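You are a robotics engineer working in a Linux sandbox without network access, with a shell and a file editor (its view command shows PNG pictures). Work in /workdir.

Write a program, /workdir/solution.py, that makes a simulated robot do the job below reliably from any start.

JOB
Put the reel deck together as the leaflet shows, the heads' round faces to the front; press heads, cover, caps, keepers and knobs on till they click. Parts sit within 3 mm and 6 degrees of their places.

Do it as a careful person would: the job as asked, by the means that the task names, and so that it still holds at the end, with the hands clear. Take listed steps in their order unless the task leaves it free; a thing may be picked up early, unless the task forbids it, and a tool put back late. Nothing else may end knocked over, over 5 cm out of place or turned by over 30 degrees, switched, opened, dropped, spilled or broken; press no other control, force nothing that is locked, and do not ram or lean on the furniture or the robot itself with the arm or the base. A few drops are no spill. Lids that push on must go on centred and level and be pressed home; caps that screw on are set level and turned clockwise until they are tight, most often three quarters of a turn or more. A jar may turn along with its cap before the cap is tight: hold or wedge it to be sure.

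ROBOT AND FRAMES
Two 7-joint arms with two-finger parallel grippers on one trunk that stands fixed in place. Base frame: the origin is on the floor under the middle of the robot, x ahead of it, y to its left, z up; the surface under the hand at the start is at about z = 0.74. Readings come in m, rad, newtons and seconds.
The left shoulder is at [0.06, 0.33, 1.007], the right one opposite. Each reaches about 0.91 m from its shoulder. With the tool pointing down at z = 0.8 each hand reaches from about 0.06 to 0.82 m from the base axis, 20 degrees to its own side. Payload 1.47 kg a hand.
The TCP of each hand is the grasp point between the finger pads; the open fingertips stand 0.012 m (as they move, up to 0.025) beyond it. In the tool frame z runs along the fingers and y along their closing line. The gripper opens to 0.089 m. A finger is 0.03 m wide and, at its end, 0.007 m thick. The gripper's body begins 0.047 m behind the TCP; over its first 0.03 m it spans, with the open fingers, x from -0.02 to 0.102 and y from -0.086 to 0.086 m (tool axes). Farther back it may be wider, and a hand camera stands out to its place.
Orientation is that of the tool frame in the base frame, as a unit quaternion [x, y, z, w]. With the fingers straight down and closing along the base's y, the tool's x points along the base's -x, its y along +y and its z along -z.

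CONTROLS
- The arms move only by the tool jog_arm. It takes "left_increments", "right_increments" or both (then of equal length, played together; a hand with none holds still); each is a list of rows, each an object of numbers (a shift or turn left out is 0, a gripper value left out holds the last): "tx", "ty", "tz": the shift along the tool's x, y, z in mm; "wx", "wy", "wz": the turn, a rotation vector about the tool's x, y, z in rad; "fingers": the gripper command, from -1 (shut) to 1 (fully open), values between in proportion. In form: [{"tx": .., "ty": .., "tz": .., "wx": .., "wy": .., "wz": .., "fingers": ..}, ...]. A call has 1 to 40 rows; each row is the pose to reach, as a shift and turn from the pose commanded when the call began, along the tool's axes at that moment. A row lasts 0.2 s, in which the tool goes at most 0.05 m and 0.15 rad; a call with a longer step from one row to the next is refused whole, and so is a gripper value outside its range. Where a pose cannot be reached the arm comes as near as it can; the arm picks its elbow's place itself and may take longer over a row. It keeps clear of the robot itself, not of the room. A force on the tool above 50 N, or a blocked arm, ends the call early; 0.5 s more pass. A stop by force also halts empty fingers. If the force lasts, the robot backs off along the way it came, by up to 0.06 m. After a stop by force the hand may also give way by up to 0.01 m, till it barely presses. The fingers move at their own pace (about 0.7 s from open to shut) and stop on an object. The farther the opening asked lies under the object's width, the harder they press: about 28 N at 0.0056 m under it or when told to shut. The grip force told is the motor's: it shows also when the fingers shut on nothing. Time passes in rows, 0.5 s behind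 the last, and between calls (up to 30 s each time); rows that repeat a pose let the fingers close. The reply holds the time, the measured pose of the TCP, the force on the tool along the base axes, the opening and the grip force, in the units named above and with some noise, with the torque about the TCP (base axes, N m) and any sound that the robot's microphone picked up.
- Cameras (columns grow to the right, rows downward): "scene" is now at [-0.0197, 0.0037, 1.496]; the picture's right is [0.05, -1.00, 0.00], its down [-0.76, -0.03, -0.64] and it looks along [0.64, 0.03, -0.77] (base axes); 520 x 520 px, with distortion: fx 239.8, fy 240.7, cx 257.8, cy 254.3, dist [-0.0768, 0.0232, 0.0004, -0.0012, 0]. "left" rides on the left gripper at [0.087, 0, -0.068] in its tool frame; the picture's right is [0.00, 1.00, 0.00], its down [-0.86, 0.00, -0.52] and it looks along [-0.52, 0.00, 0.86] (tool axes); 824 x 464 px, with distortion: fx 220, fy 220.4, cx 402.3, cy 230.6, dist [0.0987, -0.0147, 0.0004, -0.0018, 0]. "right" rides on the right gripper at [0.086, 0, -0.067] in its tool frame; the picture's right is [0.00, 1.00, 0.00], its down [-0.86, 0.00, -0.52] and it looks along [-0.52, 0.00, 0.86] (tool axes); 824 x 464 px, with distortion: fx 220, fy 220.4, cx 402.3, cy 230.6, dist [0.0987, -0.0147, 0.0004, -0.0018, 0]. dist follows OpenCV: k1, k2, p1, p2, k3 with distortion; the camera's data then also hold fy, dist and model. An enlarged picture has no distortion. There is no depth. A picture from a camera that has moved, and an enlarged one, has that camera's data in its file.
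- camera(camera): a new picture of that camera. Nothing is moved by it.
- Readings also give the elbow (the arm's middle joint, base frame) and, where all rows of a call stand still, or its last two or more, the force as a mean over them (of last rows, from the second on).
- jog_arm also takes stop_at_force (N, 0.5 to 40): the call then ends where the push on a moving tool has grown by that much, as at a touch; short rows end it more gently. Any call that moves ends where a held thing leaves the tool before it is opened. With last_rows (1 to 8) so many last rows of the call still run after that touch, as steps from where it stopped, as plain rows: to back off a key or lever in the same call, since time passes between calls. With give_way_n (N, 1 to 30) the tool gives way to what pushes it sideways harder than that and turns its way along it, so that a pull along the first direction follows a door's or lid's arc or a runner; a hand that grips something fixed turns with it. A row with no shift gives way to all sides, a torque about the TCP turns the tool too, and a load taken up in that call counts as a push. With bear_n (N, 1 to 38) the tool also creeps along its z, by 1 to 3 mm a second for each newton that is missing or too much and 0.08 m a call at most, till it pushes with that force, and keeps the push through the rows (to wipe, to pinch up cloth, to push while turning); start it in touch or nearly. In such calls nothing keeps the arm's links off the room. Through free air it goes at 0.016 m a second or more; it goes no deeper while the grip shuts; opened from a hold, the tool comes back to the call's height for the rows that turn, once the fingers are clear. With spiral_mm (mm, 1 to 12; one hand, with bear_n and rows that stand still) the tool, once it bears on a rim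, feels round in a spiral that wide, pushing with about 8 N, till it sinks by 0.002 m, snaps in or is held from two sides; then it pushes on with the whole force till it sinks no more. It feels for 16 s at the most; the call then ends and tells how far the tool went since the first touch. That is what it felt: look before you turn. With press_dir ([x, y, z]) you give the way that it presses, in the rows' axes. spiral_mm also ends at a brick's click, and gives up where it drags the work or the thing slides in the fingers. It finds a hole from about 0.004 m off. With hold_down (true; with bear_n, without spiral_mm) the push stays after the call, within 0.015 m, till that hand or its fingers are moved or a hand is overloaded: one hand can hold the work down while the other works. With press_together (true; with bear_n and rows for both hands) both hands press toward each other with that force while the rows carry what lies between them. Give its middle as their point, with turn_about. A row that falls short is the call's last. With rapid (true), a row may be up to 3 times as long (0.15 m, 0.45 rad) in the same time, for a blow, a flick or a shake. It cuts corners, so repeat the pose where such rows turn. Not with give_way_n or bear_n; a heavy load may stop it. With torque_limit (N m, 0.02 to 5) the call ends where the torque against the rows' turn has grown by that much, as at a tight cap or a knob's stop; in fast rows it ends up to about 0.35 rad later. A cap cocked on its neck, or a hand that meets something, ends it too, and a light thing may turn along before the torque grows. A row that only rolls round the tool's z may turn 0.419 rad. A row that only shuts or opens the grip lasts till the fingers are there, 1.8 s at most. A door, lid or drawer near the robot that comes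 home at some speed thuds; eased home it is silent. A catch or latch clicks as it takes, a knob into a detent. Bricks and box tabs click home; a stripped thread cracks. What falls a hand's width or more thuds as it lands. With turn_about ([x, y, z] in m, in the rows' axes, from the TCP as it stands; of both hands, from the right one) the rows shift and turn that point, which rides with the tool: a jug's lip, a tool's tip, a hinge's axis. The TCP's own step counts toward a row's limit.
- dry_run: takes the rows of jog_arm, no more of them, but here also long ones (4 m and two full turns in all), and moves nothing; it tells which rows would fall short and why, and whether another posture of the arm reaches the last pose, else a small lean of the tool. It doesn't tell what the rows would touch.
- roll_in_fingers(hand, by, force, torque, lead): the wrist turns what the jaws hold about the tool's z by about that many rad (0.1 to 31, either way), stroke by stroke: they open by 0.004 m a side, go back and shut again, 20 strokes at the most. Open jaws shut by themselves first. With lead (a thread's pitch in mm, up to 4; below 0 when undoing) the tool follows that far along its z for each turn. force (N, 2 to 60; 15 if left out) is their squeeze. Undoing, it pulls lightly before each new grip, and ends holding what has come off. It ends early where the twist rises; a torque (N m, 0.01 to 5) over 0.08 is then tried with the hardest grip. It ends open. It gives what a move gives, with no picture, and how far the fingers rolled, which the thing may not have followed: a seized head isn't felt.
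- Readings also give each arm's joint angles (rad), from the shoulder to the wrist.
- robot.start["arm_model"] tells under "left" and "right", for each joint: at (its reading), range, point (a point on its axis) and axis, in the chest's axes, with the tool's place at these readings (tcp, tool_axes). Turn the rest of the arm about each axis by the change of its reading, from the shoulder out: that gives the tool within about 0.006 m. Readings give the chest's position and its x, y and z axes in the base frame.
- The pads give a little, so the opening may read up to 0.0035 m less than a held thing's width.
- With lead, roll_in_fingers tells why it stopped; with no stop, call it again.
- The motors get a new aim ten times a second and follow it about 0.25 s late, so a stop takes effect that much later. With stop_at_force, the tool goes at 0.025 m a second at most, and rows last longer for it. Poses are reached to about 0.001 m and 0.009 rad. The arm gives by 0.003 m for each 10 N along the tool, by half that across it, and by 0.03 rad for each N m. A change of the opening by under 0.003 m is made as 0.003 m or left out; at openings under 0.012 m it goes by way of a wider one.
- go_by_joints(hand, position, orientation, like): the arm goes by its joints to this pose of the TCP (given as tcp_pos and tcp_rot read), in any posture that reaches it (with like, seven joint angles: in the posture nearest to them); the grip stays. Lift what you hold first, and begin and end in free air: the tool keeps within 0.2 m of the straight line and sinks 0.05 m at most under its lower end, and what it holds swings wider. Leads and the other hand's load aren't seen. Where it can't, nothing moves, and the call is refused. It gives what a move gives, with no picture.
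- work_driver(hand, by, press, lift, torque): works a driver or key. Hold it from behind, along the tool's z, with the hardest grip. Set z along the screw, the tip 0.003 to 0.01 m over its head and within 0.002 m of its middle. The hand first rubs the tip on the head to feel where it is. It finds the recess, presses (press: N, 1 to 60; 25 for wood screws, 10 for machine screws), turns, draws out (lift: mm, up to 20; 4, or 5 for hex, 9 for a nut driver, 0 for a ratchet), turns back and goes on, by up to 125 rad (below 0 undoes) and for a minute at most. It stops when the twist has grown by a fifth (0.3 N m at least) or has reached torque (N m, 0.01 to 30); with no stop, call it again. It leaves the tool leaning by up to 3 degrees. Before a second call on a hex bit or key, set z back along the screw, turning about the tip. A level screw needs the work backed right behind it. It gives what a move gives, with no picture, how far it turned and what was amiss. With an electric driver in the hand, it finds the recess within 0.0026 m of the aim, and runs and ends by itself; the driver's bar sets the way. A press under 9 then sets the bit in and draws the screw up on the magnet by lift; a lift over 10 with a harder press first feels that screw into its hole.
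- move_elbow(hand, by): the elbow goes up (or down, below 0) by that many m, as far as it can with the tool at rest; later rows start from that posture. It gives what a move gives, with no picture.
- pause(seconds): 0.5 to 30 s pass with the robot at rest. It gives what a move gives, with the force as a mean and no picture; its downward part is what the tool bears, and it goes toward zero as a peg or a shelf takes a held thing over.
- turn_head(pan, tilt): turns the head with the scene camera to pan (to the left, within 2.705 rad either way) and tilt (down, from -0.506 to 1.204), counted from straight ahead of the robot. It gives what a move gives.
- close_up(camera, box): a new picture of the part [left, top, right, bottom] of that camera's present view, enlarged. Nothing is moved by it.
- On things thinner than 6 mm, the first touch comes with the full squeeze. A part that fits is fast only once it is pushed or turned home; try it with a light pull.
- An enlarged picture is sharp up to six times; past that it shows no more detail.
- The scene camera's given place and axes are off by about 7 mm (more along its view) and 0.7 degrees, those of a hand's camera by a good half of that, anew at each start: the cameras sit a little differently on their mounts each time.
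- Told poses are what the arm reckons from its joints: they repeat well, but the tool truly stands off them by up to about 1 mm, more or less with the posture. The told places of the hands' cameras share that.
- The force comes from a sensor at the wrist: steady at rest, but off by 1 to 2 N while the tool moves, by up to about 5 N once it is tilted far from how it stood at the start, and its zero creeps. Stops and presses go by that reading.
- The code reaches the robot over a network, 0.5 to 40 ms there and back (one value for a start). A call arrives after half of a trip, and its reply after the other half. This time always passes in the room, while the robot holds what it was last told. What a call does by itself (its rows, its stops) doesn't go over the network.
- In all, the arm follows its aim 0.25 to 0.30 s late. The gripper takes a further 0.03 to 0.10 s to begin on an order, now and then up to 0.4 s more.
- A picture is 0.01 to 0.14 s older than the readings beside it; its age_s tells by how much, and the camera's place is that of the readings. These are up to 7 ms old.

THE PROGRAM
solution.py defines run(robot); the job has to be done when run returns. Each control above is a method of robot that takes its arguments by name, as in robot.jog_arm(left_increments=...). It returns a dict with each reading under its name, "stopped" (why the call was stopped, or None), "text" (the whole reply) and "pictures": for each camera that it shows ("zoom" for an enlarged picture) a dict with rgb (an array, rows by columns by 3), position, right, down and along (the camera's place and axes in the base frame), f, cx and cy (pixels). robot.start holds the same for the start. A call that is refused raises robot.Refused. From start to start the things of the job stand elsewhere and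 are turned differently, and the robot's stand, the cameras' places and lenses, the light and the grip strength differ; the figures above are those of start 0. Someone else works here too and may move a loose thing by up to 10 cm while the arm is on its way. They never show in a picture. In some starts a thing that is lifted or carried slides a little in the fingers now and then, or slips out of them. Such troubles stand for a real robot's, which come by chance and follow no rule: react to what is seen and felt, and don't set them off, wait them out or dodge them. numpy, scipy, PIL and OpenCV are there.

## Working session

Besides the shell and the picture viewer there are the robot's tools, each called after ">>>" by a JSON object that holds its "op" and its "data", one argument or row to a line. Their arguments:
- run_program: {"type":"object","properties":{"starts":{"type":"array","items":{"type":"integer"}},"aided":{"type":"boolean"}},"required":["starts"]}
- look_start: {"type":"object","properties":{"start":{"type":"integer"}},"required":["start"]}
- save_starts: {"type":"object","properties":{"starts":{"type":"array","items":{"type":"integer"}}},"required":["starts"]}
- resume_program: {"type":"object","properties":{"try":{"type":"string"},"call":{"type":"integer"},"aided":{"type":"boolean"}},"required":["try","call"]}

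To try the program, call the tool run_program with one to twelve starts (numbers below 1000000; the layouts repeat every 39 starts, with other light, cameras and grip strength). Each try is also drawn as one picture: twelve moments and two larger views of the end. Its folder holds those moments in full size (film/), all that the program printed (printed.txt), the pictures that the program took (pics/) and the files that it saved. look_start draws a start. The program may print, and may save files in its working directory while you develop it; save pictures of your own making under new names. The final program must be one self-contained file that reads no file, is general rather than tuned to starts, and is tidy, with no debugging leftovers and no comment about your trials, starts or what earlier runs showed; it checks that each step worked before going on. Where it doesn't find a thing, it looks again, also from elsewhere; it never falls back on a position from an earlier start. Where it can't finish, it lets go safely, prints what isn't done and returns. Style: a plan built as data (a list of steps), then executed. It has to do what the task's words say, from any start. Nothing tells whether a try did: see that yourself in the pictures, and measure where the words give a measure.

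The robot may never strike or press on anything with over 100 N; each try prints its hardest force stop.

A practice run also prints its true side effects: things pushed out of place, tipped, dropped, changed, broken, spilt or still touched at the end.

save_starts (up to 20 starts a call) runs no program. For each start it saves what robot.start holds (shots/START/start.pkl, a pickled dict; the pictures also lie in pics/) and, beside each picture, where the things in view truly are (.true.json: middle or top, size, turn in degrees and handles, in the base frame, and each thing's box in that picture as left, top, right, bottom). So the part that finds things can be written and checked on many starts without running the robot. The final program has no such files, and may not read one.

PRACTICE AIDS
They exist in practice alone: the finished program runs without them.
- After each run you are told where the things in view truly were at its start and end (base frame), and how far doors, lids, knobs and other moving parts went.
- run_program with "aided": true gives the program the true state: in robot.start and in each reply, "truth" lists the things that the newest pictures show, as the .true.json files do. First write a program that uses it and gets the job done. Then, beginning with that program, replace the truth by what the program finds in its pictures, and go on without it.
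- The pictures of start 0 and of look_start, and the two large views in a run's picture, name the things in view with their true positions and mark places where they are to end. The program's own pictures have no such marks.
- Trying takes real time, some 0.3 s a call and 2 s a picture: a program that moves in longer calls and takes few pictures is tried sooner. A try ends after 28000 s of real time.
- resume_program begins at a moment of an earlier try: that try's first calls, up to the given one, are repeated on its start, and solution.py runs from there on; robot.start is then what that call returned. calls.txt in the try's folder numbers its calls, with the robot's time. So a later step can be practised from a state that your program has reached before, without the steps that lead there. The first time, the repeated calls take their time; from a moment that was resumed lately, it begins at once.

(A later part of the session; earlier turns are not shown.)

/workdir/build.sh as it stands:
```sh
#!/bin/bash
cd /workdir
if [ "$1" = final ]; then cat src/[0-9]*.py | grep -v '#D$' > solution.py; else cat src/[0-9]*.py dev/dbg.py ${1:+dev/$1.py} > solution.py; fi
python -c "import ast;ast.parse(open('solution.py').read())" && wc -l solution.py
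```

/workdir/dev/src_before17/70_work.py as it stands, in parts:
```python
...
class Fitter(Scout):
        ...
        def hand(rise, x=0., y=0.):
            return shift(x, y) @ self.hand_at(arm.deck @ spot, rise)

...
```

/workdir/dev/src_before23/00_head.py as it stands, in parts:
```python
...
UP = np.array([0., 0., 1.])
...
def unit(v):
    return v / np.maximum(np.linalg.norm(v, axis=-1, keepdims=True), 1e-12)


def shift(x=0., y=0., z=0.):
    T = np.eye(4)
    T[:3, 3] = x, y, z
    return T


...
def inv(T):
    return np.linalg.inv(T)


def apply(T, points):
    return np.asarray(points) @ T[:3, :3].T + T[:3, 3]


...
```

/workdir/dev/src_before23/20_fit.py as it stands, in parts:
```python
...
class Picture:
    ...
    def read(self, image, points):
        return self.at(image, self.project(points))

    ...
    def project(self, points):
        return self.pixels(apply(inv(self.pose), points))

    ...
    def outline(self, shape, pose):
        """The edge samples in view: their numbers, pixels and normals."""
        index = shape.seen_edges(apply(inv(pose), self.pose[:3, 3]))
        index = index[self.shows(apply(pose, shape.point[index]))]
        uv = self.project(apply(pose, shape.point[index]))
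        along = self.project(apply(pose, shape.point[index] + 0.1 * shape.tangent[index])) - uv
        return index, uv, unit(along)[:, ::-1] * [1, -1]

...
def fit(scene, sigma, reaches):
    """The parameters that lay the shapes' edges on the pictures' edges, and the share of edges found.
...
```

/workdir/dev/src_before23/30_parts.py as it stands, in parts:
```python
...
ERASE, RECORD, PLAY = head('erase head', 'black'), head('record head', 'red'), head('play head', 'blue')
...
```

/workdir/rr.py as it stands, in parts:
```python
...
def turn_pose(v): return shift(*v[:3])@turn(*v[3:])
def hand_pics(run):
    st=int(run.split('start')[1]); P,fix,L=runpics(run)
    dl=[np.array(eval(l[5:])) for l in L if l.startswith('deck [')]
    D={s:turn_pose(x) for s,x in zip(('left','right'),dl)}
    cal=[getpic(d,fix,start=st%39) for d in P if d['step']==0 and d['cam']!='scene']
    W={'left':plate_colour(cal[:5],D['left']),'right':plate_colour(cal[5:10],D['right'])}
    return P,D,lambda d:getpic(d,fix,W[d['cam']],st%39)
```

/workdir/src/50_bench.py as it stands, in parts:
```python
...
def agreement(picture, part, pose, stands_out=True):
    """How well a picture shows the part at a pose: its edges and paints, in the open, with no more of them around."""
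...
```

View /workdir/v/b.png

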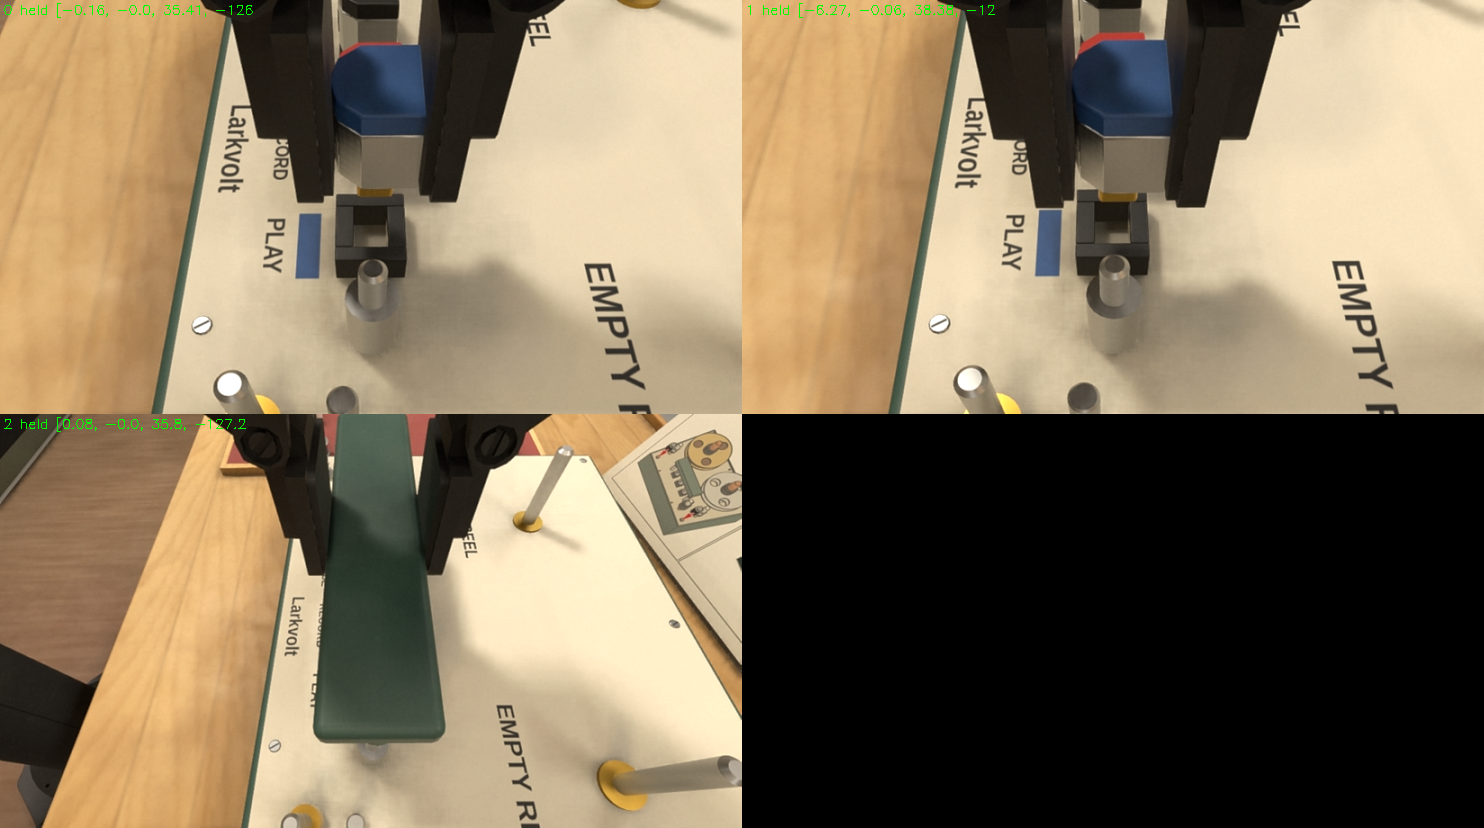

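```bash
cd /workdir; python pp.py 026_start42 5,7,8,10,12,18 held 0.6; cp v/a.png v/b.png; grep -h -B12 "^proud" runs/0{17,18,19,21,22}_*/log.txt >/dev/null; python dig.py runs/01[6-9]* runs/02* | grep -E "^(erase|record|play).* pr" | cut -c1-200
```

```text
0 257_zoom.png; 1 309_zoom.png; 2 334_zoom.png; 3 384_zoom.png; 4 435_zoom.png; 5 633_zoom.png; erase hea: Pr[t-28>t59]stop Pr[t0>t0] L.45 SLID/.65 f17.3 SP[-0.3,3.3,17.2] ps16.94 pr8.53 pr8.53 pr8.23 !!the erase head does not go home!! S pin0.45 !!the erase head is not where it was seen!! S C0.
play head: Pr[t0>t0] L.51 SLID/.67 L.06/.65 f4.8 ps4.83 pr0.93 pr0.72 pr0.72
```

View /workdir/v/b.png

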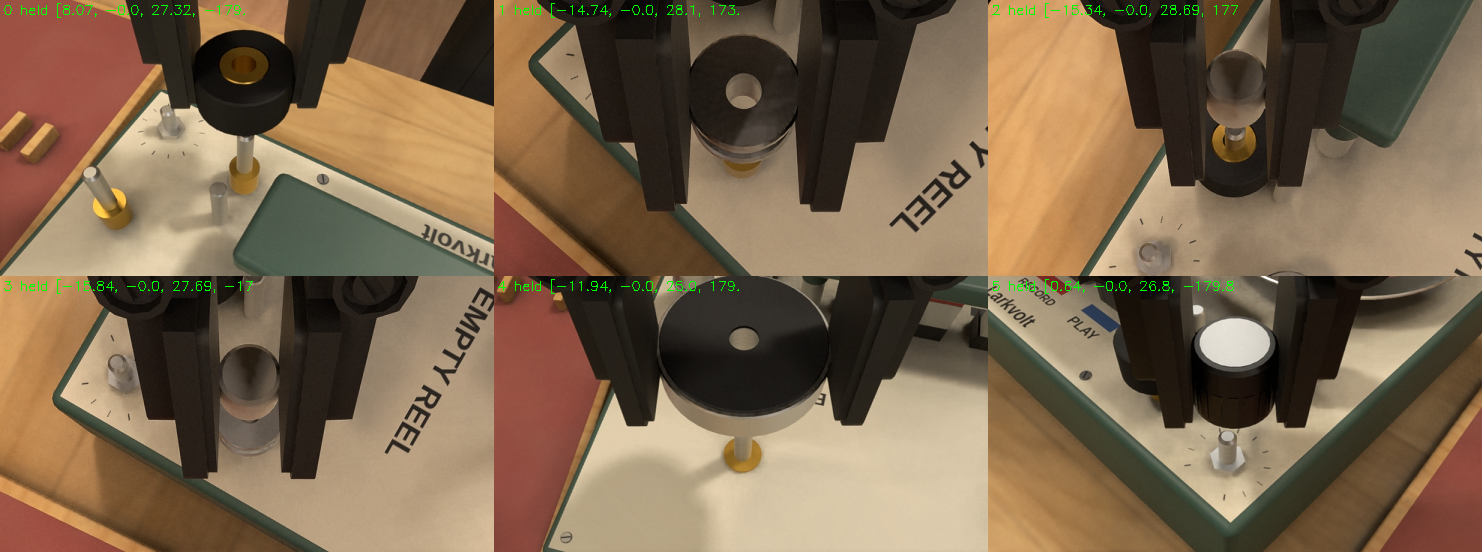

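```bash
cd /workdir; cat dev/resume.py | head -50; cat > solution.py <<'EOF'
import numpy as np, cv2
def run(robot):
    def show(tag, r):
        extra=[l[:150] for l in r['text'].split('\n') if l.startswith(('heard','stopped'))]
        print(tag, r['t'], np.round(np.array(r['right_tcp_pos'])*1000,1), r['right_force'], r['right_width'], extra)
    def pic(name):
        r=robot.close_up(camera='right', box=[300,200,510,330]); cv2.imwrite(name+'.png', r['pictures']['zoom']['rgb'][:,:,::-1])
    pic('a_pressed')
    show('unload', robot.jog_arm(right_increments=[dict(tz=-5), dict(tz=-10), dict(tz=-11.5), dict(tz=-11.5), dict(tz=-11.5)]))
    pic('b_unloaded')
    for k in range(14):
        show('up%d'%k, robot.jog_arm(right_increments=[dict(tz=-1.2)]*3))
    pic('c_pulled')
EOF
```

```text
WHEN = {363: (2, 1), 264: (1, 1), 219: (0, 1)}
def run(robot):
    t = robot.start['t']; n, k = WHEN[min(WHEN, key=lambda w: abs(w - t))]
    init = Bench.__init__
    def patched(self, deck):
        init(self, deck); self.done = list(PLAN[:n])
    Bench.__init__ = patched
    F = Fitter(Rig(robot)); F.SETBACKS = 6
    try:
        F.prepare()
        for step in PLAN[n:n + k]:
            log('=====', step.part.name, step.seat)
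            F.comb(step.part); F.carry_out(step); F.bench.done.append(step)
        print('done')
    except Setback as e: print('Stopped', e)
    F.finish()
```

>>> {"op": "resume_program", "data": {
  "try": "026_start42",
  "call": 155,
  "aided": true
}}

```text
start 42: the program ran to its end; ended at 318 s after 18 calls; force stops 0; side effects: td play is still touched; picture: runs/027_start42/film.png
truly, at the start (base frame, m): reel deck middle [0.702, -0.114, 0.792], turned -92.0 degrees; reel platter middle [0.771, 0.106, 0.755], turned 154.0 degrees; full reel middle [0.771, 0.253, 0.76], turned -51.0 degrees; guide roller middle [0.603, 0.112, 0.756], turned -61.0 degrees; reel platter middle [0.781, -0.33, 0.755], turned -88.0 degrees; empty reel middle [0.75, -0.467, 0.76], turned -88.0 degrees; guide roller middle [0.591, 0.205, 0.756], turned -23.0 degrees; pinch roller middle [0.545, 0.171, 0.756], turned -105.0 degrees; reel keeper middle [0.568, 0.263, 0.758], turned -134.0 degrees; black knob middle [0.63, 0.399, 0.749], turned -117.0 degrees; reel keeper middle [0.655, -0.438, 0.758], turned 177.0 degrees; black knob middle [0.654, 0.192, 0.758], turned -175.0 degrees; roller cap middle [0.594, 0.307, 0.755], turned 28.0 degrees; roller cap middle [0.599, 0.17, 0.755], turned -6.0 degrees; roller cap middle [0.631, 0.325, 0.755], turned 18.0 degrees; erase head middle [0.635, -0.509, 0.758], turned -168.0 degrees
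truly, at the end (base frame, m): reel deck middle [0.702, -0.114, 0.792], turned -92.0 degrees; reel platter middle [0.771, 0.106, 0.755], turned 154.0 degrees; full reel middle [0.771, 0.253, 0.76], turned -51.0 degrees; guide roller middle [0.603, 0.112, 0.756], turned -61.0 degrees; reel platter middle [0.781, -0.33, 0.755], turned -88.0 degrees; empty reel middle [0.75, -0.467, 0.76], turned -88.0 degrees; guide roller middle [0.591, 0.205, 0.756], turned -23.0 degrees; pinch roller middle [0.545, 0.171, 0.756], turned -105.0 degrees; reel keeper middle [0.568, 0.263, 0.758], turned -134.0 degrees; black knob middle [0.631, 0.399, 0.749], turned -116.0 degrees; reel keeper middle [0.655, -0.438, 0.758], turned 177.0 degrees; black knob middle [0.654, 0.192, 0.758], turned -175.0 degrees; roller cap middle [0.594, 0.307, 0.755], turned 28.0 degrees; roller cap middle [0.599, 0.17, 0.755], turned -6.0 degrees; roller cap middle [0.631, 0.325, 0.755], turned 18.0 degrees; erase head middle [0.646, -0.075, 0.81], turned -92.0 degrees
unload 301.5 [ 642.8 -153.8  839.2] [0.6, 0.9, 3.7] 0.0179 []
up0 302.8 [ 642.2 -153.7  839.1] [0.9, 0.1, 3.4] 0.0179 []
up1 303.9 [ 642.  -153.7  839.1] [-0.6, 0.3, 1.5] 0.0179 []
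up2 305.1 [ 641.7 -154.   840.4] [-0.3, 0.3, 0.6] 0.0179 []
up3 306.3 [ 641.8 -154.   841.3] [-0.1, 0.4, 0.3] 0.0179 []
up4 307.4 [ 641.6 -154.1  842.9] [-0.2, 0.5, 0.4] 0.0179 []
up5 308.6 [ 641.7 -154.1  843.7] [-0.5, 0.2, 0.5] 0.0179 []
up6 309.8 [ 641.6 -154.1  845. ] [0.0, 0.3, 0.6] 0.0179 []
up7 310.9 [ 641.7 -154.3  846.1] [0.0, 0.4, 0.3] 0.0179 []
up8 312.1 [ 641.4 -154.1  847.2] [0.0, 0.5, 0.2] 0.0179 []
up9 313.3 [ 641.5 -154.3  849.2] [0.2, 0.3, 0.5] 0.0179 []
up10 314.4 [ 641.4 -153.2  850. ] [0.2, 0.3, 0.6] 0.0179 []
up11 315.6 [ 641.5 -153.2  851.1] [0.0, 0.4, 0.8] 0.0179 []
up12 316.8 [ 641.6 -153.3  852. ] [0.4, 0.5, 1.0] 0.0179 []
up13 317.9 [ 641.7 -153.2  853.7] [0.0, 0.3, 1.0] 0.0179 []
```

```bash
cd /workdir; ls runs/027_start42; python - <<'EOF'
import cv2,numpy as np
ims=[cv2.resize(cv2.imread(f'runs/027_start42/{n}.png')[::-1,::-1],None,fx=.62,fy=.62) for n in ('a_pressed','b_unloaded','c_pulled')]
cv2.imwrite('v/b.png',np.hstack(ims))
EOF
```

```text
a_pressed.png
b_unloaded.png
c_pulled.png
calls.txt
film
film.png
pics
printed.txt
solution.py
```

View /workdir/v/b.png

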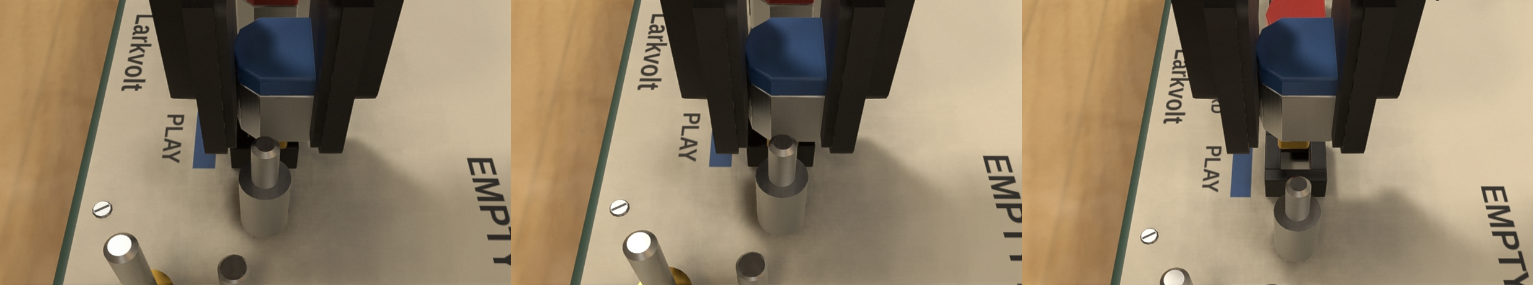

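```bash
cd /workdir; grep -n "#17[2-5] " runs/026_start42/log.txt | cut -c1-200; cat > solution.py <<'EOF'
import numpy as np, cv2
def run(robot):
    def show(tag, r):
        extra=[l[:150] for l in r['text'].split('\n') if l.startswith(('heard','stopped'))]
        print(tag, r['t'], np.round(np.array(r['right_tcp_pos'])*1000,1), r['right_force'], r['right_width'], extra)
        return r
    def pic(name):
        r=robot.close_up(camera='right', box=[330,220,480,310]); cv2.imwrite(name+'.png', r['pictures']['zoom']['rgb'][:,:,::-1])
    r=show('open', robot.jog_arm(right_increments=[dict(tz=-3,fingers=-0.3)]*4))
    pic('a_pressed')
    dz=r['right_tcp_pos'][2]*1000-832
    show('down', robot.jog_arm(right_increments=[dict(tz=dz*k/8) for k in range(1,9)]+[dict(tz=dz)]))
    pic('b_unloaded')
    show('shut', robot.jog_arm(right_increments=[dict(fingers=-1)]))
    for k in range(10):
        r=show('up%d'%k, robot.jog_arm(right_increments=[dict(tz=-1.3)]*3))
        if r['right_force'][2]<-5: break
    pic('c_pulled')
EOF
```

```text
277:   #172 321.6 jog r stop_a=4 [644.2, -148.1, 848.6] F [0.5, 0.1, 1.7] w0.0 q [0.2, 0.6, 0.1, 1.6, -0.1, 1.0, 1.9] stopped in row 7 (right hand): the force on the tool changed by as much as was ask
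278:   #173 323.2 jog r bear_n=35 [645.4, -148.1, 848.7] F [-14.0, -6.3, 33.8] w0.0 q [0.2, 0.6, 0.1, 1.6, -0.1, 1.0, 1.9] 
279:   #174 324.1 jog r  [644.2, -148.4, 861.5] F [-0.3, -0.3, 1.0] w0.0 q [0.2, 0.6, 0.1, 1.6, -0.1, 1.0, 1.9] 
283:   #175 326.5 jog r  [643.9, -147.9, 890.5] F [0.0, 0.3, 1.1] w38.1 q [0.2, 0.5, 0.1, 1.5, -0.0, 1.1, 1.9] 
```

>>> {"op": "resume_program", "data": {
  "try": "026_start42",
  "call": 174,
  "aided": true
}}

```text
start 42: the program ran to its end; ended at 341 s after 16 calls; force stops 0; side effects: td play is still touched; picture: runs/028_start42/film.png
truly, at the start (base frame, m): reel deck middle [0.702, -0.114, 0.792], turned -92.0 degrees; reel platter middle [0.771, 0.106, 0.755], turned 154.0 degrees; full reel middle [0.771, 0.253, 0.76], turned -51.0 degrees; guide roller middle [0.603, 0.112, 0.756], turned -61.0 degrees; reel platter middle [0.781, -0.33, 0.755], turned -88.0 degrees; empty reel middle [0.75, -0.467, 0.76], turned -88.0 degrees; guide roller middle [0.591, 0.205, 0.756], turned -23.0 degrees; pinch roller middle [0.545, 0.171, 0.756], turned -105.0 degrees; reel keeper middle [0.568, 0.263, 0.758], turned -134.0 degrees; black knob middle [0.63, 0.399, 0.749], turned -117.0 degrees; reel keeper middle [0.655, -0.438, 0.758], turned 177.0 degrees; black knob middle [0.654, 0.192, 0.758], turned -175.0 degrees; roller cap middle [0.594, 0.307, 0.755], turned 28.0 degrees; roller cap middle [0.599, 0.17, 0.755], turned -6.0 degrees; roller cap middle [0.631, 0.325, 0.755], turned 18.0 degrees; erase head middle [0.635, -0.509, 0.758], turned -168.0 degrees
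truly, at the end (base frame, m): reel deck middle [0.702, -0.114, 0.792], turned -92.0 degrees; reel platter middle [0.771, 0.106, 0.755], turned 154.0 degrees; full reel middle [0.771, 0.253, 0.76], turned -51.0 degrees; reel platter middle [0.781, -0.33, 0.755], turned -88.0 degrees; empty reel middle [0.75, -0.467, 0.76], turned -88.0 degrees; guide roller middle [0.591, 0.205, 0.756], turned -23.0 degrees; pinch roller middle [0.545, 0.171, 0.756], turned -105.0 degrees; reel keeper middle [0.568, 0.263, 0.758], turned -134.0 degrees; black knob middle [0.631, 0.399, 0.749], turned -116.0 degrees; reel keeper middle [0.655, -0.438, 0.758], turned 177.0 degrees; black knob middle [0.654, 0.192, 0.758], turned -175.0 degrees; erase head middle [0.646, -0.075, 0.81], turned -92.0 degrees; record head middle [0.644, -0.111, 0.81], turned -92.0 degrees; play head middle [0.644, -0.135, 0.826], turned 71.0 degrees; head cover middle [0.531, -0.378, 0.76], turned -69.0 degrees; head board middle [0.669, -0.419, 0.749], turned -88.0 degrees
open 325.4 [ 644.1 -147.5  864.6] [0.4, 0.3, 0.7] 0.0308 []
down 327.9 [ 644.  -148.4  832.2] [-0.4, 0.0, 1.5] 0.0308 []
shut 329.1 [ 644.1 -148.4  832.5] [0.0, 0.1, 1.5] 0.0179 []
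up0 330.3 [ 644.2 -148.4  833.5] [0.0, 0.4, 1.1] 0.0179 []
up1 331.4 [ 644.2 -148.3  834.7] [-0.2, 0.5, 0.6] 0.0179 []
up2 332.6 [ 644.2 -148.5  835.4] [-0.1, 0.1, 0.9] 0.0179 []
up3 333.8 [ 643.9 -148.3  837.3] [0.2, 0.3, 0.7] 0.0179 []
up4 334.9 [ 644.  -148.4  838.4] [0.1, 0.7, 0.8] 0.0179 []
up5 336.1 [ 643.9 -147.6  839.9] [0.1, 0.3, 0.7] 0.0179 []
up6 337.3 [ 644.4 -147.8  840.8] [-0.2, 0.4, 0.9] 0.0179 []
up7 338.5 [ 644.1 -147.7  842.3] [-0.2, 0.3, 0.5] 0.0179 []
up8 339.6 [ 644.2 -147.7  843.4] [-0.1, 0.5, 0.3] 0.0179 []
up9 340.8 [ 644.  -147.7  844.8] [-0.2, 0.8, 0.4] 0.0179 []
```

```bash
cd /workdir; python - <<'EOF'
import cv2,numpy as np
ims=[cv2.resize(cv2.imread(f'runs/028_start42/{n}.png')[::-1,::-1],None,fx=.62,fy=.62) for n in ('a_pressed','b_unloaded','c_pulled')]
cv2.imwrite('v/b.png',np.hstack(ims))
EOF
```

```text
(no output)
```

View /workdir/v/b.png

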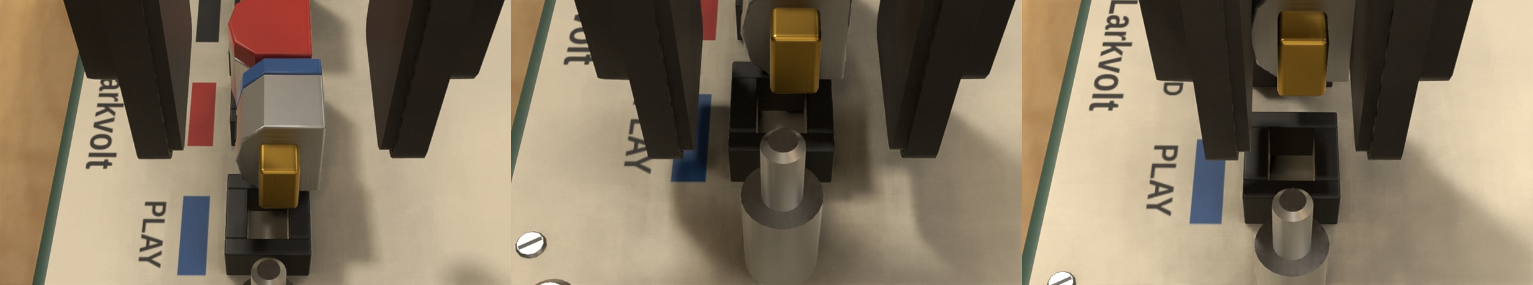

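```bash
cd /workdir; sed -n 1,175p src/50_bench.py; cat t38.py
```

```text
# ---------------------------------------------------------------- finding parts in pictures

class Thing:
    """A part at a pose; how well the pictures bore that out, and the share of its edges that close ones showed."""

    def __init__(self, part, pose, score=1., support=0.):
        self.part, self.pose, self.score, self.support = part, pose, score, support

    @property
    def merit(self):
        return self.score + 1.5 * self.support

    @property
    def middle(self):
        return apply(self.pose, UP * self.part.height / 2)

    @property
    def tilt(self):
        return min(angle(self.pose[:3, 2], UP * side) for side in ((1, -1) if self.part in REVERSIBLE else (1,)))

    @property
    def sure(self):
        return self.score > 0.56

    @property
    def on_bevel(self):
        return self.part in HEADS and np.abs(self.pose[2, :2]).min() > 0.42

    def lookalikes(self):
        """The thing itself, and turned in the ways that are easily taken for it."""
        part = self.part
        spins = range(45, 360, 45) if self.tilt > 45 else range(90, 360, 90)
        turns = [turn(z=a) for a in spins if part in HEADS] + [turn(x=180)] * (part in (CAP, KEEPER, KNOB))
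        return [self] + [Thing(part, self.pose @ shift(z=part.height / 2) @ T @ shift(z=-part.height / 2)) for T in turns]

    def overlaps(self, other):
        return np.linalg.norm((self.middle - other.middle)[:2]) < 0.4 * (self.part.width + other.part.width)


def rests(part):
    """The ways in which a part may stand, lean or lie, as turns."""
    if part.round:
        tilts = (0, 10, 22) if part in REELS else (0, 15, 30, 180) if part is PLATTER else (0, 30, 90, 150, 180)
        return [turn(z=a) @ turn(y=tilt) for tilt in tilts for a in range(0, 360, {0: 360, 90: 20}.get(tilt % 180, 45))]
    if part is COVER:
        return [turn(z=a) @ turn(y=tilt) for tilt in (0, 55, -55) for a in range(0, 180, 10 if tilt else 5)]
    downs = [np.eye(4), turn(x=180)] + [turn(y=-90) @ turn(z=a) for a in HEAD_FLATS]
    return [turn(z=a) @ down for down in downs for a in range(0, 360, 15)]


def props(part):
    """The ways in which a part may be propped up on something after a fall, as turns."""
    tilts = (15, 30, 45, 60, 75) + (() if part in REELS else (110, 130))
    spins = (0,) if part.round else range(0, 180 if part is COVER else 360, 45)
    return [turn(z=a) @ turn(y=tilt) @ turn(z=spin)
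            for a, tilt, spin in product(range(0, 360, 10 if part is COVER else 20), tilts, spins)]


def set_on(part, axes, point):
    """The pose with these axes whose middle is over a point and whose lowest spot is level with it."""
    middle = axes[:3, 2] * part.height / 2
    return placed(axes, point - [middle[0], middle[1], (part.shape.skin @ axes[2, :3]).min()])


def blobs(picture, part, scale):
    """Pixels at which a patch of the part's paints and size shows, the clearest first."""
    share = picture.paints({'hub'} if part in REELS else set(part.shape.paint) - {'any', 'brass'})
    sigma = 0.33 * scale * (60 if part is COVER else part.width)
    stands_out = cv2.GaussianBlur(share, (0, 0), sigma) - cv2.GaussianBlur(share, (0, 0), 2 * sigma)
    peak = stands_out == cv2.dilate(stands_out, np.ones((2 * int(sigma) + 3,) * 2, np.uint8))
    v, u = np.nonzero(peak & (stands_out > 0.1))
    return np.c_[u, v][np.argsort(-stands_out[v, u])]


def agreement(picture, part, pose, stands_out=True):
    """How well a picture shows the part at a pose: its edges and paints, in the open, with no more of them around."""
    picture, shape = picture.coarse(pose[:3, 3], 0.4), part.shape
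    points = apply(pose, shape.point[shape.seen_edges(apply(inv(pose), picture.pose[:3, 3]))])
    corners = cv2.convexHull(np.float32(picture.project(points)))[:, 0]
    hull = np.concatenate([corners + t * (np.roll(corners, 1, 0) - corners) for t in (0, 0.33, 0.67)])
    ring = hull + unit(hull - hull.mean(0)) * 3.5 * picture.scale(pose[:3, 3])
    paints, counts = np.unique(shape.paint[shape.paint != 'any'], return_counts=True)
    spill = picture.at(picture.paint(paints[counts.argmax()]), ring).mean() if stands_out and part not in REELS else 0
    return picture.match(shape, pose, samples=300)[0] * (1 - 0.4 * spill) * (0.7 + 0.3 * picture.shows(points).mean())


def rated(pictures, part, pose, support=0.):
    thing = Thing(part, pose, support=support)
    stands_out = part not in PALE or thing.middle[2] < DECK_TOP
    thing.score = np.mean([agreement(picture, part, pose, stands_out) for picture in pictures])
    thing.score *= 1 if thing.tilt < 10 else 0.96
    return thing


def examine(picture, part, point, keep=4, spread_up=0.1, ways=rests):
    """The likeliest ways in which the part rests near a point of the ground, as far as one picture tells."""
    grain = 2.5 if part.shape.radius > 40 else 1.
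    offsets = grid(30 if part is COVER else (5 if ways is rests else 10) + 0.15 * part.width, 1.4 * grain)
    poses = [set_on(part, axes, point) for axes in ways(part)]
    found = [fit_pose([picture], part.shape, pose, np.array([2, 1.5, 1, 0.7]) * grain, (3, 3, spread_up, 12, 12, 12))
             for score, pose in search(picture.coarse(point, grain), part.shape, poses, offsets, keep) if score > 0.35]
    return sorted((rated([picture], part, *find) for find in found), key=lambda thing: -thing.score)


def in_fingers(picture, part, pose):
    """The pose of a held part that was last known at a pose; since then it may have slid down and tipped."""
    across, middle = picture.hand[:3, 1], apply(pose, UP * part.height / 2)
    down = unit(across[2] * across - UP)
    ways, reaches = np.array([down, np.cross(across, down), across]), (2, 1.5, 1, 0.6, 0.4, 0.4)

    def slid(x):
        return shift(*middle + x[:3] @ ways) @ turn(*x[3] * across) @ shift(*-middle) @ pose

    def oddness(x):
        return np.abs(x) @ (0.003, 0, 0, 0.005) + 0.03 * (np.minimum(np.abs(x[..., 1]), 2.7) - np.minimum(x[..., 0], 0))

    rough, guesses = picture.coarse(middle, 0.7), []
    for tipped in np.arange(-4, 5) * min(6, 150 / part.shape.radius):
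        slides = np.array(list(product(range(-3, 21), range(-15, 16), [0.], [tipped])))
        scores = rough.match(part.shape, slid(slides[0] * (0, 0, 0, 1)), slides[:, :3] @ ways) - oddness(slides) / 2
        for _ in range(3):
            guesses.append((scores.max(), slides[scores.argmax()]))
            scores[np.abs(slides - guesses[-1][1]).max(1) < 4] = 0
    finds = [(*fit_pose([picture], part.shape, pose, reaches, (2, 2, 0.15, 0.8, 0.8, 2)), 0.11)]
    for _, guess in sorted(guesses, key=lambda guess: -guess[0])[:8]:
        x, support = fit(lambda x: [(picture, picture.pose, part.shape, slid(guess + x))], (2, 0.8, 0.7, 2), reaches)
        finds.append((slid(guess + x), support, -oddness(guess + x)))
    merits = [agreement(picture, part, found) + 0.6 * support + bonus for found, support, bonus in finds]
    log('load', *['%.2f%s%d' % (merits[k], (apply(finds[k][0], UP * part.height / 2) - middle).round(1).tolist(), turn_of(finds[k][0] @ inv(pose)) @ across) for k in (0, *1 + np.argsort(merits[1:])[:-3:-1])], 'SLID' * int(np.argmax(merits) > 0))  #D
    return finds[np.argmax(merits)][0]


def plate_colour(pictures, deck):
    spots = apply(deck, grid(95, 10))
    return np.median(np.concatenate([p.read(p.rgb, spots[p.shows(spots)]) for p in pictures]), axis=0)


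def find_deck(picture):
    """The deck's pose in a wide picture of the table, or None."""
    pixels = picture.rgb.reshape(-1, 3)
    picture.white = np.float32(np.median(pixels[pixels.min(1) >= np.percentile(pixels.min(1), 90)], axis=0))
    middle = np.array([650, 0, DECK_TOP])
    poses = [shift(*middle) @ turn(z=a) for a in range(0, 180, 4)]
    _, case = search(picture.coarse(middle, 5), CASE, poses, grid(240, 6))[0]
    case, _ = fit_pose([picture], CASE, case, (8, 6, 4, 3, 2), (10, 10, 0.1, 0.1, 0.1, 5))
    ways = [fit_pose([picture], DECK, case @ turn(z=a), (4, 3, 2, 2), (5, 5, 0.1, 0.1, 0.1, 2))[0] for a in (0, 180)]
    scores = [picture.match(DECK, pose, samples=600)[0] for pose in ways]
    return ways[np.argmax(scores)] if max(scores) > 0.42 else None


def seek_deck(picture, deck):
    """Where a picture shows the deck that was expected near a pose."""
    ray = deck[:3, 3] - picture.pose[:3, 3]
    poses = [shift(*farther * ray) @ deck @ turn(z=a) for farther in np.linspace(-0.1, 0.1, 11) for a in (-2, 0, 2)]
    return search(picture.coarse(deck[:3, 3], 2), DECK, poses, grid(60, 2), samples=150)[0][1]


def align(pictures, deck, fix, sigma):
    """The camera's pose in its told one and the deck's pose that suit all the views, and how well they do."""
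    def misses(x):
        views = [picture.pixels(apply(inv(picture.told @ moved(fix, x)) @ moved(deck, x[6:]), marks))
                 for picture in pictures]
        return np.r_[x / sigma, ((np.array(views) - goals) / scales[:, None, None]).ravel() / 2]

    x, marks = np.zeros(12), np.array(list(product((-90, 0, 60), (-120, 0, 120), (0, 30))))
    scales = np.array([picture.scale(deck[:3, 3]) for picture in pictures])
    poses = [seek_deck(picture, deck) for picture in pictures]
    for reach in (4, 4, 3, 2):
        reaches, play = np.geomspace(reach, 0.5, 8), np.repeat([reach, reach / 4], 3)
        poses, supports = zip(*[fit_pose([picture], DECK, pose, reaches, play) for picture, pose in zip(pictures, poses)])
        goals = [picture.project(apply(pose, marks)) for picture, pose in zip(pictures, poses)]
        x = least_squares(misses, x, loss='cauchy' if x.any() else 'soft_l1').x
        for picture in pictures:
import pickle,numpy as np,sys
np.set_printoptions(precision=1,suppress=True,linewidth=200)
R=pickle.load(open('hA.pkl','rb'))+pickle.load(open('hB.pkl','rb')); print(len(R))
for r in R:
    o=r['out']; m=lambda c:c[1]+.6*c[2]
    odd=lambda x:np.abs(x)@(.003,.005,0,.005)+.03*max(-x[0],0)
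    c=max(o[1:],key=lambda c:m(c)-odd(c[0])); g=m(c)-odd(c[0])-m(o[0])
    if g>0.07 and np.linalg.norm(c[0][:2]-o[0][0][:2])>1.5: print(r['run'][:3],r['run'][9:],r['part'][:9],'T',r['true'] if r['true'] is None else r['true'][:2],'g%.2f'%g,o[0][0][1].round(1),c[0][[0,1,3]],[f[f.index('['):] for f in r['foot']][:1])
```

```bash
cd /workdir; cat src/20_fit.py
```

```text
# ---------------------------------------------------------------- pictures and fitting

# Relative to the deck's plate: log(red / green), log(blue / green), their spreads, least and most brightness.
PAINTS = {
    'white': (0.03, 0.05, 0.15, 0.15, 0.48, 9), 'black': (0.08, 0, 0.4, 0.35, -9, 0.44),
    'metal': (0.02, 0.06, 0.18, 0.17, 0.36, 9), 'brass': (0.14, -0.65, 0.27, 0.42, 0.3, 9),
    'orange': (0.62, -0.68, 0.24, 0.38, 0.25, 9), 'red': (0.88, 0, 0.26, 0.25, 0.3, 9),
    'blue': (-0.35, 0.5, 0.3, 0.3, 0.15, 9), 'green': (-0.3, 0, 0.17, 0.2, 0.1, 0.75),
    'mat': (0.5, 0.02, 0.17, 0.14, 0.2, 9), 'wood': (0.17, -0.28, 0.13, 0.17, 0.35, 9),
    'hub': (0.05, 0, 0.3, 0.35, -9, 0.62), 'any': (0, 0, 9, 9, -9, 9)}
TURNS = 8


class Picture:
    """A picture without distortion, the pose of its camera, and the colour that the deck's plate has in it."""

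    def __init__(self, rgb, f, centre, pose, white=(200., 200., 200.)):
        self.rgb, self.f, self.centre, self.pose, self.white = rgb, f, np.array(centre), pose, np.float32(white)
        self.tone = cv2.GaussianBlur(np.log(rgb.astype(np.float32) + 16), (0, 0), 0.9)
        self.own, self.hidden_by, self.shrunk = [], [], {}

    def scale(self, point):
        """Pixels to the mm at a point."""
        return self.f / apply(inv(self.pose), point)[2]

    def coarse(self, point, grain):
        """The picture with pixels no finer than `grain` mm at a point."""
        k = min(1., 1.2 ** -round(np.log(grain * self.scale(point)) / np.log(1.2)))
        if k == 1:
            return self
        if k not in self.shrunk:
            rgb = cv2.resize(self.rgb, None, fx=k, fy=k, interpolation=cv2.INTER_AREA)
            self.shrunk[k] = Picture(rgb, k * self.f, k * (self.centre + 0.5) - 0.5, self.pose, self.white)
        self.shrunk[k].pose, self.shrunk[k].hidden_by = self.pose, self.hidden_by
        return self.shrunk[k]

    @cached_property
    def layers(self):
        """Maps from 0 to 255: an edge is near (one for each way that it runs), then each paint shows."""
        gx, gy = (cv2.Sobel(self.tone, -1, *order) / 8 for order in ((1, 0), (0, 1)))
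        slopes = [np.linalg.norm(gx * np.cos(a) + gy * np.sin(a), axis=2) for a in np.arange(TURNS) * np.pi / TURNS]
        layers = []
        for k, slope in enumerate(slopes):
            clear = np.maximum(slope - 1.2 * slopes[k - TURNS // 2] - 0.012, 0)
            layers.append(cv2.GaussianBlur(clear / (clear + 0.03), (0, 0), 0.7))
        colour = self.rgb.astype(np.float32) / self.white
        red, green, blue = np.log(colour + 0.04).transpose(2, 0, 1)
        light, glare = colour.max(2), self.rgb[..., 1] > 249
        for name, (a, b, da, db, dark, bright) in PAINTS.items():
            hue = np.exp(-0.5 * (((red - green - a) / da) ** 2 + ((blue - green - b) / db) ** 2) ** 2)
            layers.append(hue * np.clip(0.5 + 7 * np.minimum(light - dark, bright - light), 0, 1))
            layers[-1][glare] = 0.85 * (name in ('white', 'metal', 'brass'))
        return np.array([np.uint8(255 * layer + 0.5) for layer in layers])

    def paint(self, name):
        return self.layers[TURNS + list(PAINTS).index(name)] / np.float32(255)

    def paints(self, names):
        return np.max([self.paint(name) for name in names], axis=0)

    @staticmethod
    def at(image, pixels):
        u, v = np.clip(np.rint(pixels), 0, np.array(image.shape[1::-1]) - 1).astype(int).T
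        return image[v, u]

    def read(self, image, points):
        return self.at(image, self.project(points))

    def pixels(self, local):
        return local[..., :2] / np.maximum(local[..., 2:], 1) * self.f + self.centre

    def project(self, points):
        return self.pixels(apply(inv(self.pose), points))

    def on_level(self, pixels, z):
        ray = np.c_[(np.reshape(pixels, (-1, 2)) - self.centre) / self.f, np.ones(np.size(pixels) // 2)] @ self.pose[:3, :3].T
        return self.pose[:3, 3] + ray * ((z - self.pose[2, 3]) / ray[:, 2:])

    def shows(self, points, border=3):
        """Which points of the room lie in the picture and behind nothing that is known."""
        uv = self.project(points)
        seen = ((uv > border) & (uv < np.array(self.rgb.shape[1::-1]) - border)).all(1)
        for shape, pose in self.hidden_by:
            back = inv(pose)
            seen[seen] = ~shape.hides(apply(back, points[seen]), apply(back, self.pose[:3, 3]), 0.6)
        return seen

    def behind(self, others, point, radius):
        """Notes which of the (shape, pose) pairs may hide something within a radius of a point."""
        ray = unit(point - self.pose[:3, 3])
        self.hidden_by = self.own + [
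            (shape, pose) for shape, pose in others
            if np.linalg.norm(np.cross(ray, apply(pose, shape.middle) - point)) < shape.radius + radius]
        return self

    def outline(self, shape, pose):
        """The edge samples in view: their numbers, pixels and normals."""
        index = shape.seen_edges(apply(inv(pose), self.pose[:3, 3]))
        index = index[self.shows(apply(pose, shape.point[index]))]
        uv = self.project(apply(pose, shape.point[index]))
        along = self.project(apply(pose, shape.point[index] + 0.1 * shape.tangent[index])) - uv
        return index, uv, unit(along)[:, ::-1] * [1, -1]

    def nearest_edges(self, uv, normal, reach):
        """How far along its normal each sample finds a clear edge, and how clear that is (0 to 1)."""
        steps = np.arange(-np.ceil(reach) - 2, np.ceil(reach) + 3)
        line = uv[:, None] + steps[:, None] * normal[:, None]
        side = normal[:, None, ::-1] * [1, -1]
        rows = [cv2.remap(self.tone, (line + k * side).astype(np.float32), None, cv2.INTER_LINEAR,
                          borderMode=cv2.BORDER_REPLICATE) for k in (-1.5, 0, 1.5)]
        profile = sum(rows) / 3
        slope = np.linalg.norm(profile[:, 2:] - profile[:, :-2], axis=2) / 2
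        skew = np.linalg.norm(rows[2] - rows[0], axis=2)[:, 2:-2] / 3
        a, b, c = slope[:, :-2], slope[:, 1:-1], slope[:, 2:]
        offset = steps[2:-2] + (a - c) / np.minimum(2 * (a - 2 * b + c), -1e-6)
        clear = np.where((b >= a) & (b > c), np.maximum(b - 1.5 * skew - 0.012, 0), 0)
        clear /= clear + 0.04
        best = np.arange(len(uv)), (clear * np.exp(-(offset / reach) ** 2)).argmax(1)
        return np.clip(offset[best], -reach - 1, reach + 1), clear[best]

    def match(self, shape, pose, offsets=np.zeros((1, 3)), samples=70):
        """How well (0 to 1) edges and paints agree with a shape at a pose, for each offset of that pose."""
        edges, _, normal = self.outline(shape, pose)
        faces = shape.seen_faces(apply(inv(pose), self.pose[:3, 3]))
        faces = faces[self.shows(apply(pose, shape.spot[faces]))]
        if len(edges) < 10 or len(faces) < 5:
            return np.zeros(len(offsets))
        ways = np.rint(np.arctan2(normal[:, 1], normal[:, 0]) * TURNS / np.pi).astype(int) % TURNS
        ray, out = unit(pose[:3, 3] - self.pose[:3, 3]), shape.normal[faces] @ pose[:3, :3].T
        mirrors_ground = (shape.paint[faces] == 'metal') & (ray[2] - 2 * (out @ ray) * out[:, 2] < 0)
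        paints = TURNS + np.array([list(PAINTS).index(p) for p in np.where(mirrors_ground, 'any', shape.paint[faces])])
        back, score = inv(self.pose), 1
        offsets = (offsets @ back[:3, :3].T).astype(np.float32)
        for points, layer, power in ((shape.point[edges], ways, 0), (shape.spot[faces], paints, -0.5)):
            keep = np.linspace(0, len(points) - 1, min(samples, len(points))).astype(int)
            local, layer = apply(back @ pose, points[keep]).astype(np.float32), layer[keep]
            uv = np.clip(self.pixels(local + offsets[:, None]) + 0.5, 0, np.array(self.rgb.shape[1::-1]) - 1).astype(int)
            weight = np.bincount(layer)[layer] ** float(power) * np.where(layer == len(self.layers) - 1, 1e-6, 1)
            score = score * (self.layers[layer, uv[..., 1], uv[..., 0]] @ weight / weight.sum())
        return np.sqrt(score) / 255


def search(picture, shape, poses, offsets, keep=1, samples=70):
    """The best of all poses at all offsets, as (score, pose)."""
    scores = np.array([picture.match(shape, pose, offsets, samples) for pose in poses])
    return [(scores[k].max(), shift(*offsets[scores[k].argmax()]) @ poses[k]) for k in np.argsort(-scores.max(1))[:keep]]


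def grid(reach, step):
    """Level offsets within a reach."""
    x, y = np.meshgrid(*[np.arange(-(reach // step), reach // step + 1) * step] * 2)
    return np.c_[x.ravel(), y.ravel(), 0 * x.ravel()][np.hypot(x, y).ravel() <= reach]


def fit(scene, sigma, reaches):
    """The parameters that lay the shapes' edges on the pictures' edges, and the share of edges found.

    scene(x) lists (picture, camera pose, shape, pose); sigma is the expected size of each parameter."""
    sigma = np.array(sigma, float)
    x, support = np.zeros(len(sigma)), 0.
    for reach in reaches:
        matches, weight = [], []
        for picture, camera, shape, pose in scene(x):
            picture.pose = camera
            index, uv, normal = picture.outline(shape, pose)
            scale = picture.f / np.linalg.norm(pose[:3, 3] - camera[:3, 3])
            offset, clear = picture.nearest_edges(uv, normal, max(1.5, reach * scale)) if len(uv) else ([], [])
            matches.append((index, uv + np.reshape(offset, (-1, 1)) * normal, normal / scale))
            weight.append(clear)
        weight = np.concatenate(weight)
        if len(weight) < 12:
            return x, 0.

        def misses(x):
            return np.concatenate([
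                ((picture.pixels(apply(inv(camera) @ pose, shape.point[index])) - goal) * normal).sum(1)
                for (picture, camera, shape, pose), (index, goal, normal) in zip(scene(x), matches)])

        miss = misses(x)
        J = np.array([(misses(x + 0.01 * e) - miss) / 0.01 for e in np.eye(len(x))]).T
        step = np.zeros(len(x))
        for width in (0.7 * reach, 0.4 * reach, 0.3 * reach, 0.3 * reach):
            w = weight / (1 + ((miss + J @ step) / width) ** 2) ** 2 / (3 * width) ** 2
            step = -np.linalg.solve(J.T @ (w[:, None] * J) + np.diag(sigma ** -2), J.T @ (w * miss) + x / sigma ** 2)
        x = x + step
        support = np.mean(weight * np.exp(-((miss + J @ step) / reach) ** 2))
    for picture, camera, _, _ in scene(x):
        picture.pose = camera
    return x, support


def fit_pose(pictures, shape, pose, reaches=(1.5, 1, 0.6, 0.4, 0.4), sigma=(8, 8, 8, 20, 20, 20)):
    x, support = fit(lambda x: [(p, p.pose, shape, moved(pose, x)) for p in pictures], sigma, reaches)
    return moved(pose, x), support
```

```bash
cd /workdir; ./build.sh >/dev/null; sed -n 1,30p off.py | cut -c1-200; cat > t45.py <<'EOF'
exec(open('rr.py').read())
P,D,get=hand_pics('026_start42')
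ds=[d for d in P if d['step']==3 and d['next'].startswith('load')]
ims=[]
for d in ds:
    p=get(d); print(d['next'])
    base=turn_pose(np.array([-0.16,0,35.41,-126.92,127.32,-0.18]))
    for t in np.arange(-2,6.1,1):
        # along the ray
        dx,dz=-3.4-0.68*t*1.0, 0.73*t
        pose=p.hand@shift(dx,0,dz)@base
        ray=unit(pose[:3,3]+UP*18-p.pose[:3,3])
        ways=np.linalg.svd(ray[None])[2][1:]
        x,s=fit(lambda x:[(p,p.pose,PLAY.shape,shift(*x@ways)@pose)],(2,2),(1.5,1,.6,.4,.4))
        q=shift(*x@ways)@pose
        print(t,(inv(p.hand)@q)[:3,3].round(2),'sup %.2f agr %.2f'%(s,agreement(p,PLAY,q)))
        if d is ds[1] and t in (0,4):
            im=cv2.resize(p.rgb[:,:,::-1],None,fx=2.5,fy=2.5,interpolation=cv2.INTER_CUBIC)
            for u in p.outline(PLAY.shape,q)[1]: cv2.circle(im,tuple(np.int32((u+.5)*2.5)),1,(0,255,0),-1)
            c=np.int32(p.project(apply(q,UP*16))*2.5); ims.append(im[c[1]-280:c[1]+280,c[0]-250:c[0]+250][::-1,::-1])
cv2.imwrite('v/b.png',np.hstack(ims))
EOF
python t45.py
```

```text
import glob,pickle,json,sys
exec(''.join(open(f).read() for f in sorted(glob.glob('/workdir/src/[0-9]*.py'))))
np.set_printoptions(precision=2,suppress=True,linewidth=170)
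def told(p):
    T=np.eye(4); T[:3,:3]=Rotation.from_matrix(np.c_[p['right'],p['down'],p['along']]).as_matrix(); T[:3,3]=np.array(p['position'])*1000; return T
def corr(x): return shift(*x[:3])@turn(*x[3:6])
def pic(p,x=np.zeros(6)):
    q=Picture(np.ascontiguousarray(p['rgb']),p['f'],(p['cx'],p['cy']),told(p)@corr(x)); q.told=told(p); q.raw=p; return q
def loadj(d):
    out=[]
    for f in sorted(glob.glob(d+'/pics/*_zoom.json')):
        p=json.load(open(f)); p['rgb']=cv2.imread(f[:-4]+'png')[:,:,::-1]; out.append(p)
    return out
def draw(p,items,s=1,gain=1.3,col=(0,255,0),crop=None):
    im=cv2.resize(np.clip(p.rgb*gain,0,255).astype(np.uint8),None,fx=s,fy=s,interpolation=cv2.INTER_CUBIC if s>=1 else cv2.INTER_AREA)
    for sh,T in items:
        i,uv,n=p.outline(sh,T)
        for u in (uv+.5)*s-.5: cv2.circle(im,tuple(np.round(u*8).astype(int)),7,col,-1,cv2.LINE_AA,3)
    if crop is not None:
        c,w,h=crop; u=(p.project(c)*s); im=cv2.getRectSubPix(im,(w,h),(float(round(u[0]))+.5*(w%2==0),float(round(u[1]))+.5*(h%2==0)))
    return im[::-1,::-1]
def sheet(ims,cols,name='v/a.png'):
    h=max(i.shape[0] for i in ims); w=max(i.shape[1] for i in ims); M=np.zeros((h*((len(ims)+cols-1)//cols),w*cols,3),np.uint8)
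    for k,i in enumerate(ims): M[k//cols*h:k//cols*h+i.shape[0],k%cols*w:k%cols*w+i.shape[1]]=i
    cv2.imwrite(name,M[:,:,::-1])
def dimfit(build,d,free,groups,reaches,gsig,vsig=(.3,.3,.3,.12,.12,.12),dsig=3.):
    """groups: list of [pose, pictures]; refines dims, group poses and per-view camera offsets"""
    d=dict(d); views=[(gi,p) for gi,(T,ps) in enumerate(groups) for p in ps]
    base=[p.pose.copy() for _,p in views]; T0=[g[0] for g in groups]
    nd,ng,nv=len(free),len(groups),len(views); d0=np.array([d[k] for k in free],float)+1e-3
load 0.51[-0.2, 0.3, 0.0]0 0.86[0.3, 6.0, -3.0]0 0.84[0.2, 2.0, 0.9]0 SLID
-2.0 [-2.3  -0.48 33.83] sup 0.13 agr 0.31
-1.0 [-2.95 -0.44 34.6 ] sup 0.14 agr 0.32
0.0 [-2.74 -0.5  36.29] sup 0.37 agr 0.59
1.0 [-3.25 -0.67 37.2 ] sup 0.55 agr 0.63
2.0 [-3.95 -0.66 37.9 ] sup 0.55 agr 0.65
3.0 [-5.22 -0.33 38.01] sup 0.20 agr 0.42
4.0 [-6.01 -0.27 38.61] sup 0.22 agr 0.41
5.0 [-6.8  -0.22 39.22] sup 0.23 agr 0.40
6.0 [-7.09 -0.3  40.37] sup 0.35 agr 0.55
load 1.06[0.1, 0.0, 0.0]0 0.91[0.1, -0.0, 0.1]0 0.81[0.2, -0.1, -1.6]5 
-2.0 [-2.05 -0.55 34.1 ] sup 0.12 agr 0.32
-1.0 [-2.68 -0.51 34.88] sup 0.13 agr 0.33
0.0 [-3.18 -0.49 35.81] sup 0.19 agr 0.37
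1.0 [-3.95 -0.43 36.44] sup 0.21 agr 0.36
2.0 [-4.75 -0.38 37.05] sup 0.19 agr 0.36
3.0 [-5.55 -0.33 37.65] sup 0.16 agr 0.34
4.0 [-6.35 -0.28 38.24] sup 0.15 agr 0.34
5.0 [-7.16 -0.23 38.84] sup 0.14 agr 0.32
6.0 [-6.98 -0.41 40.49] sup 0.30 agr 0.53
```

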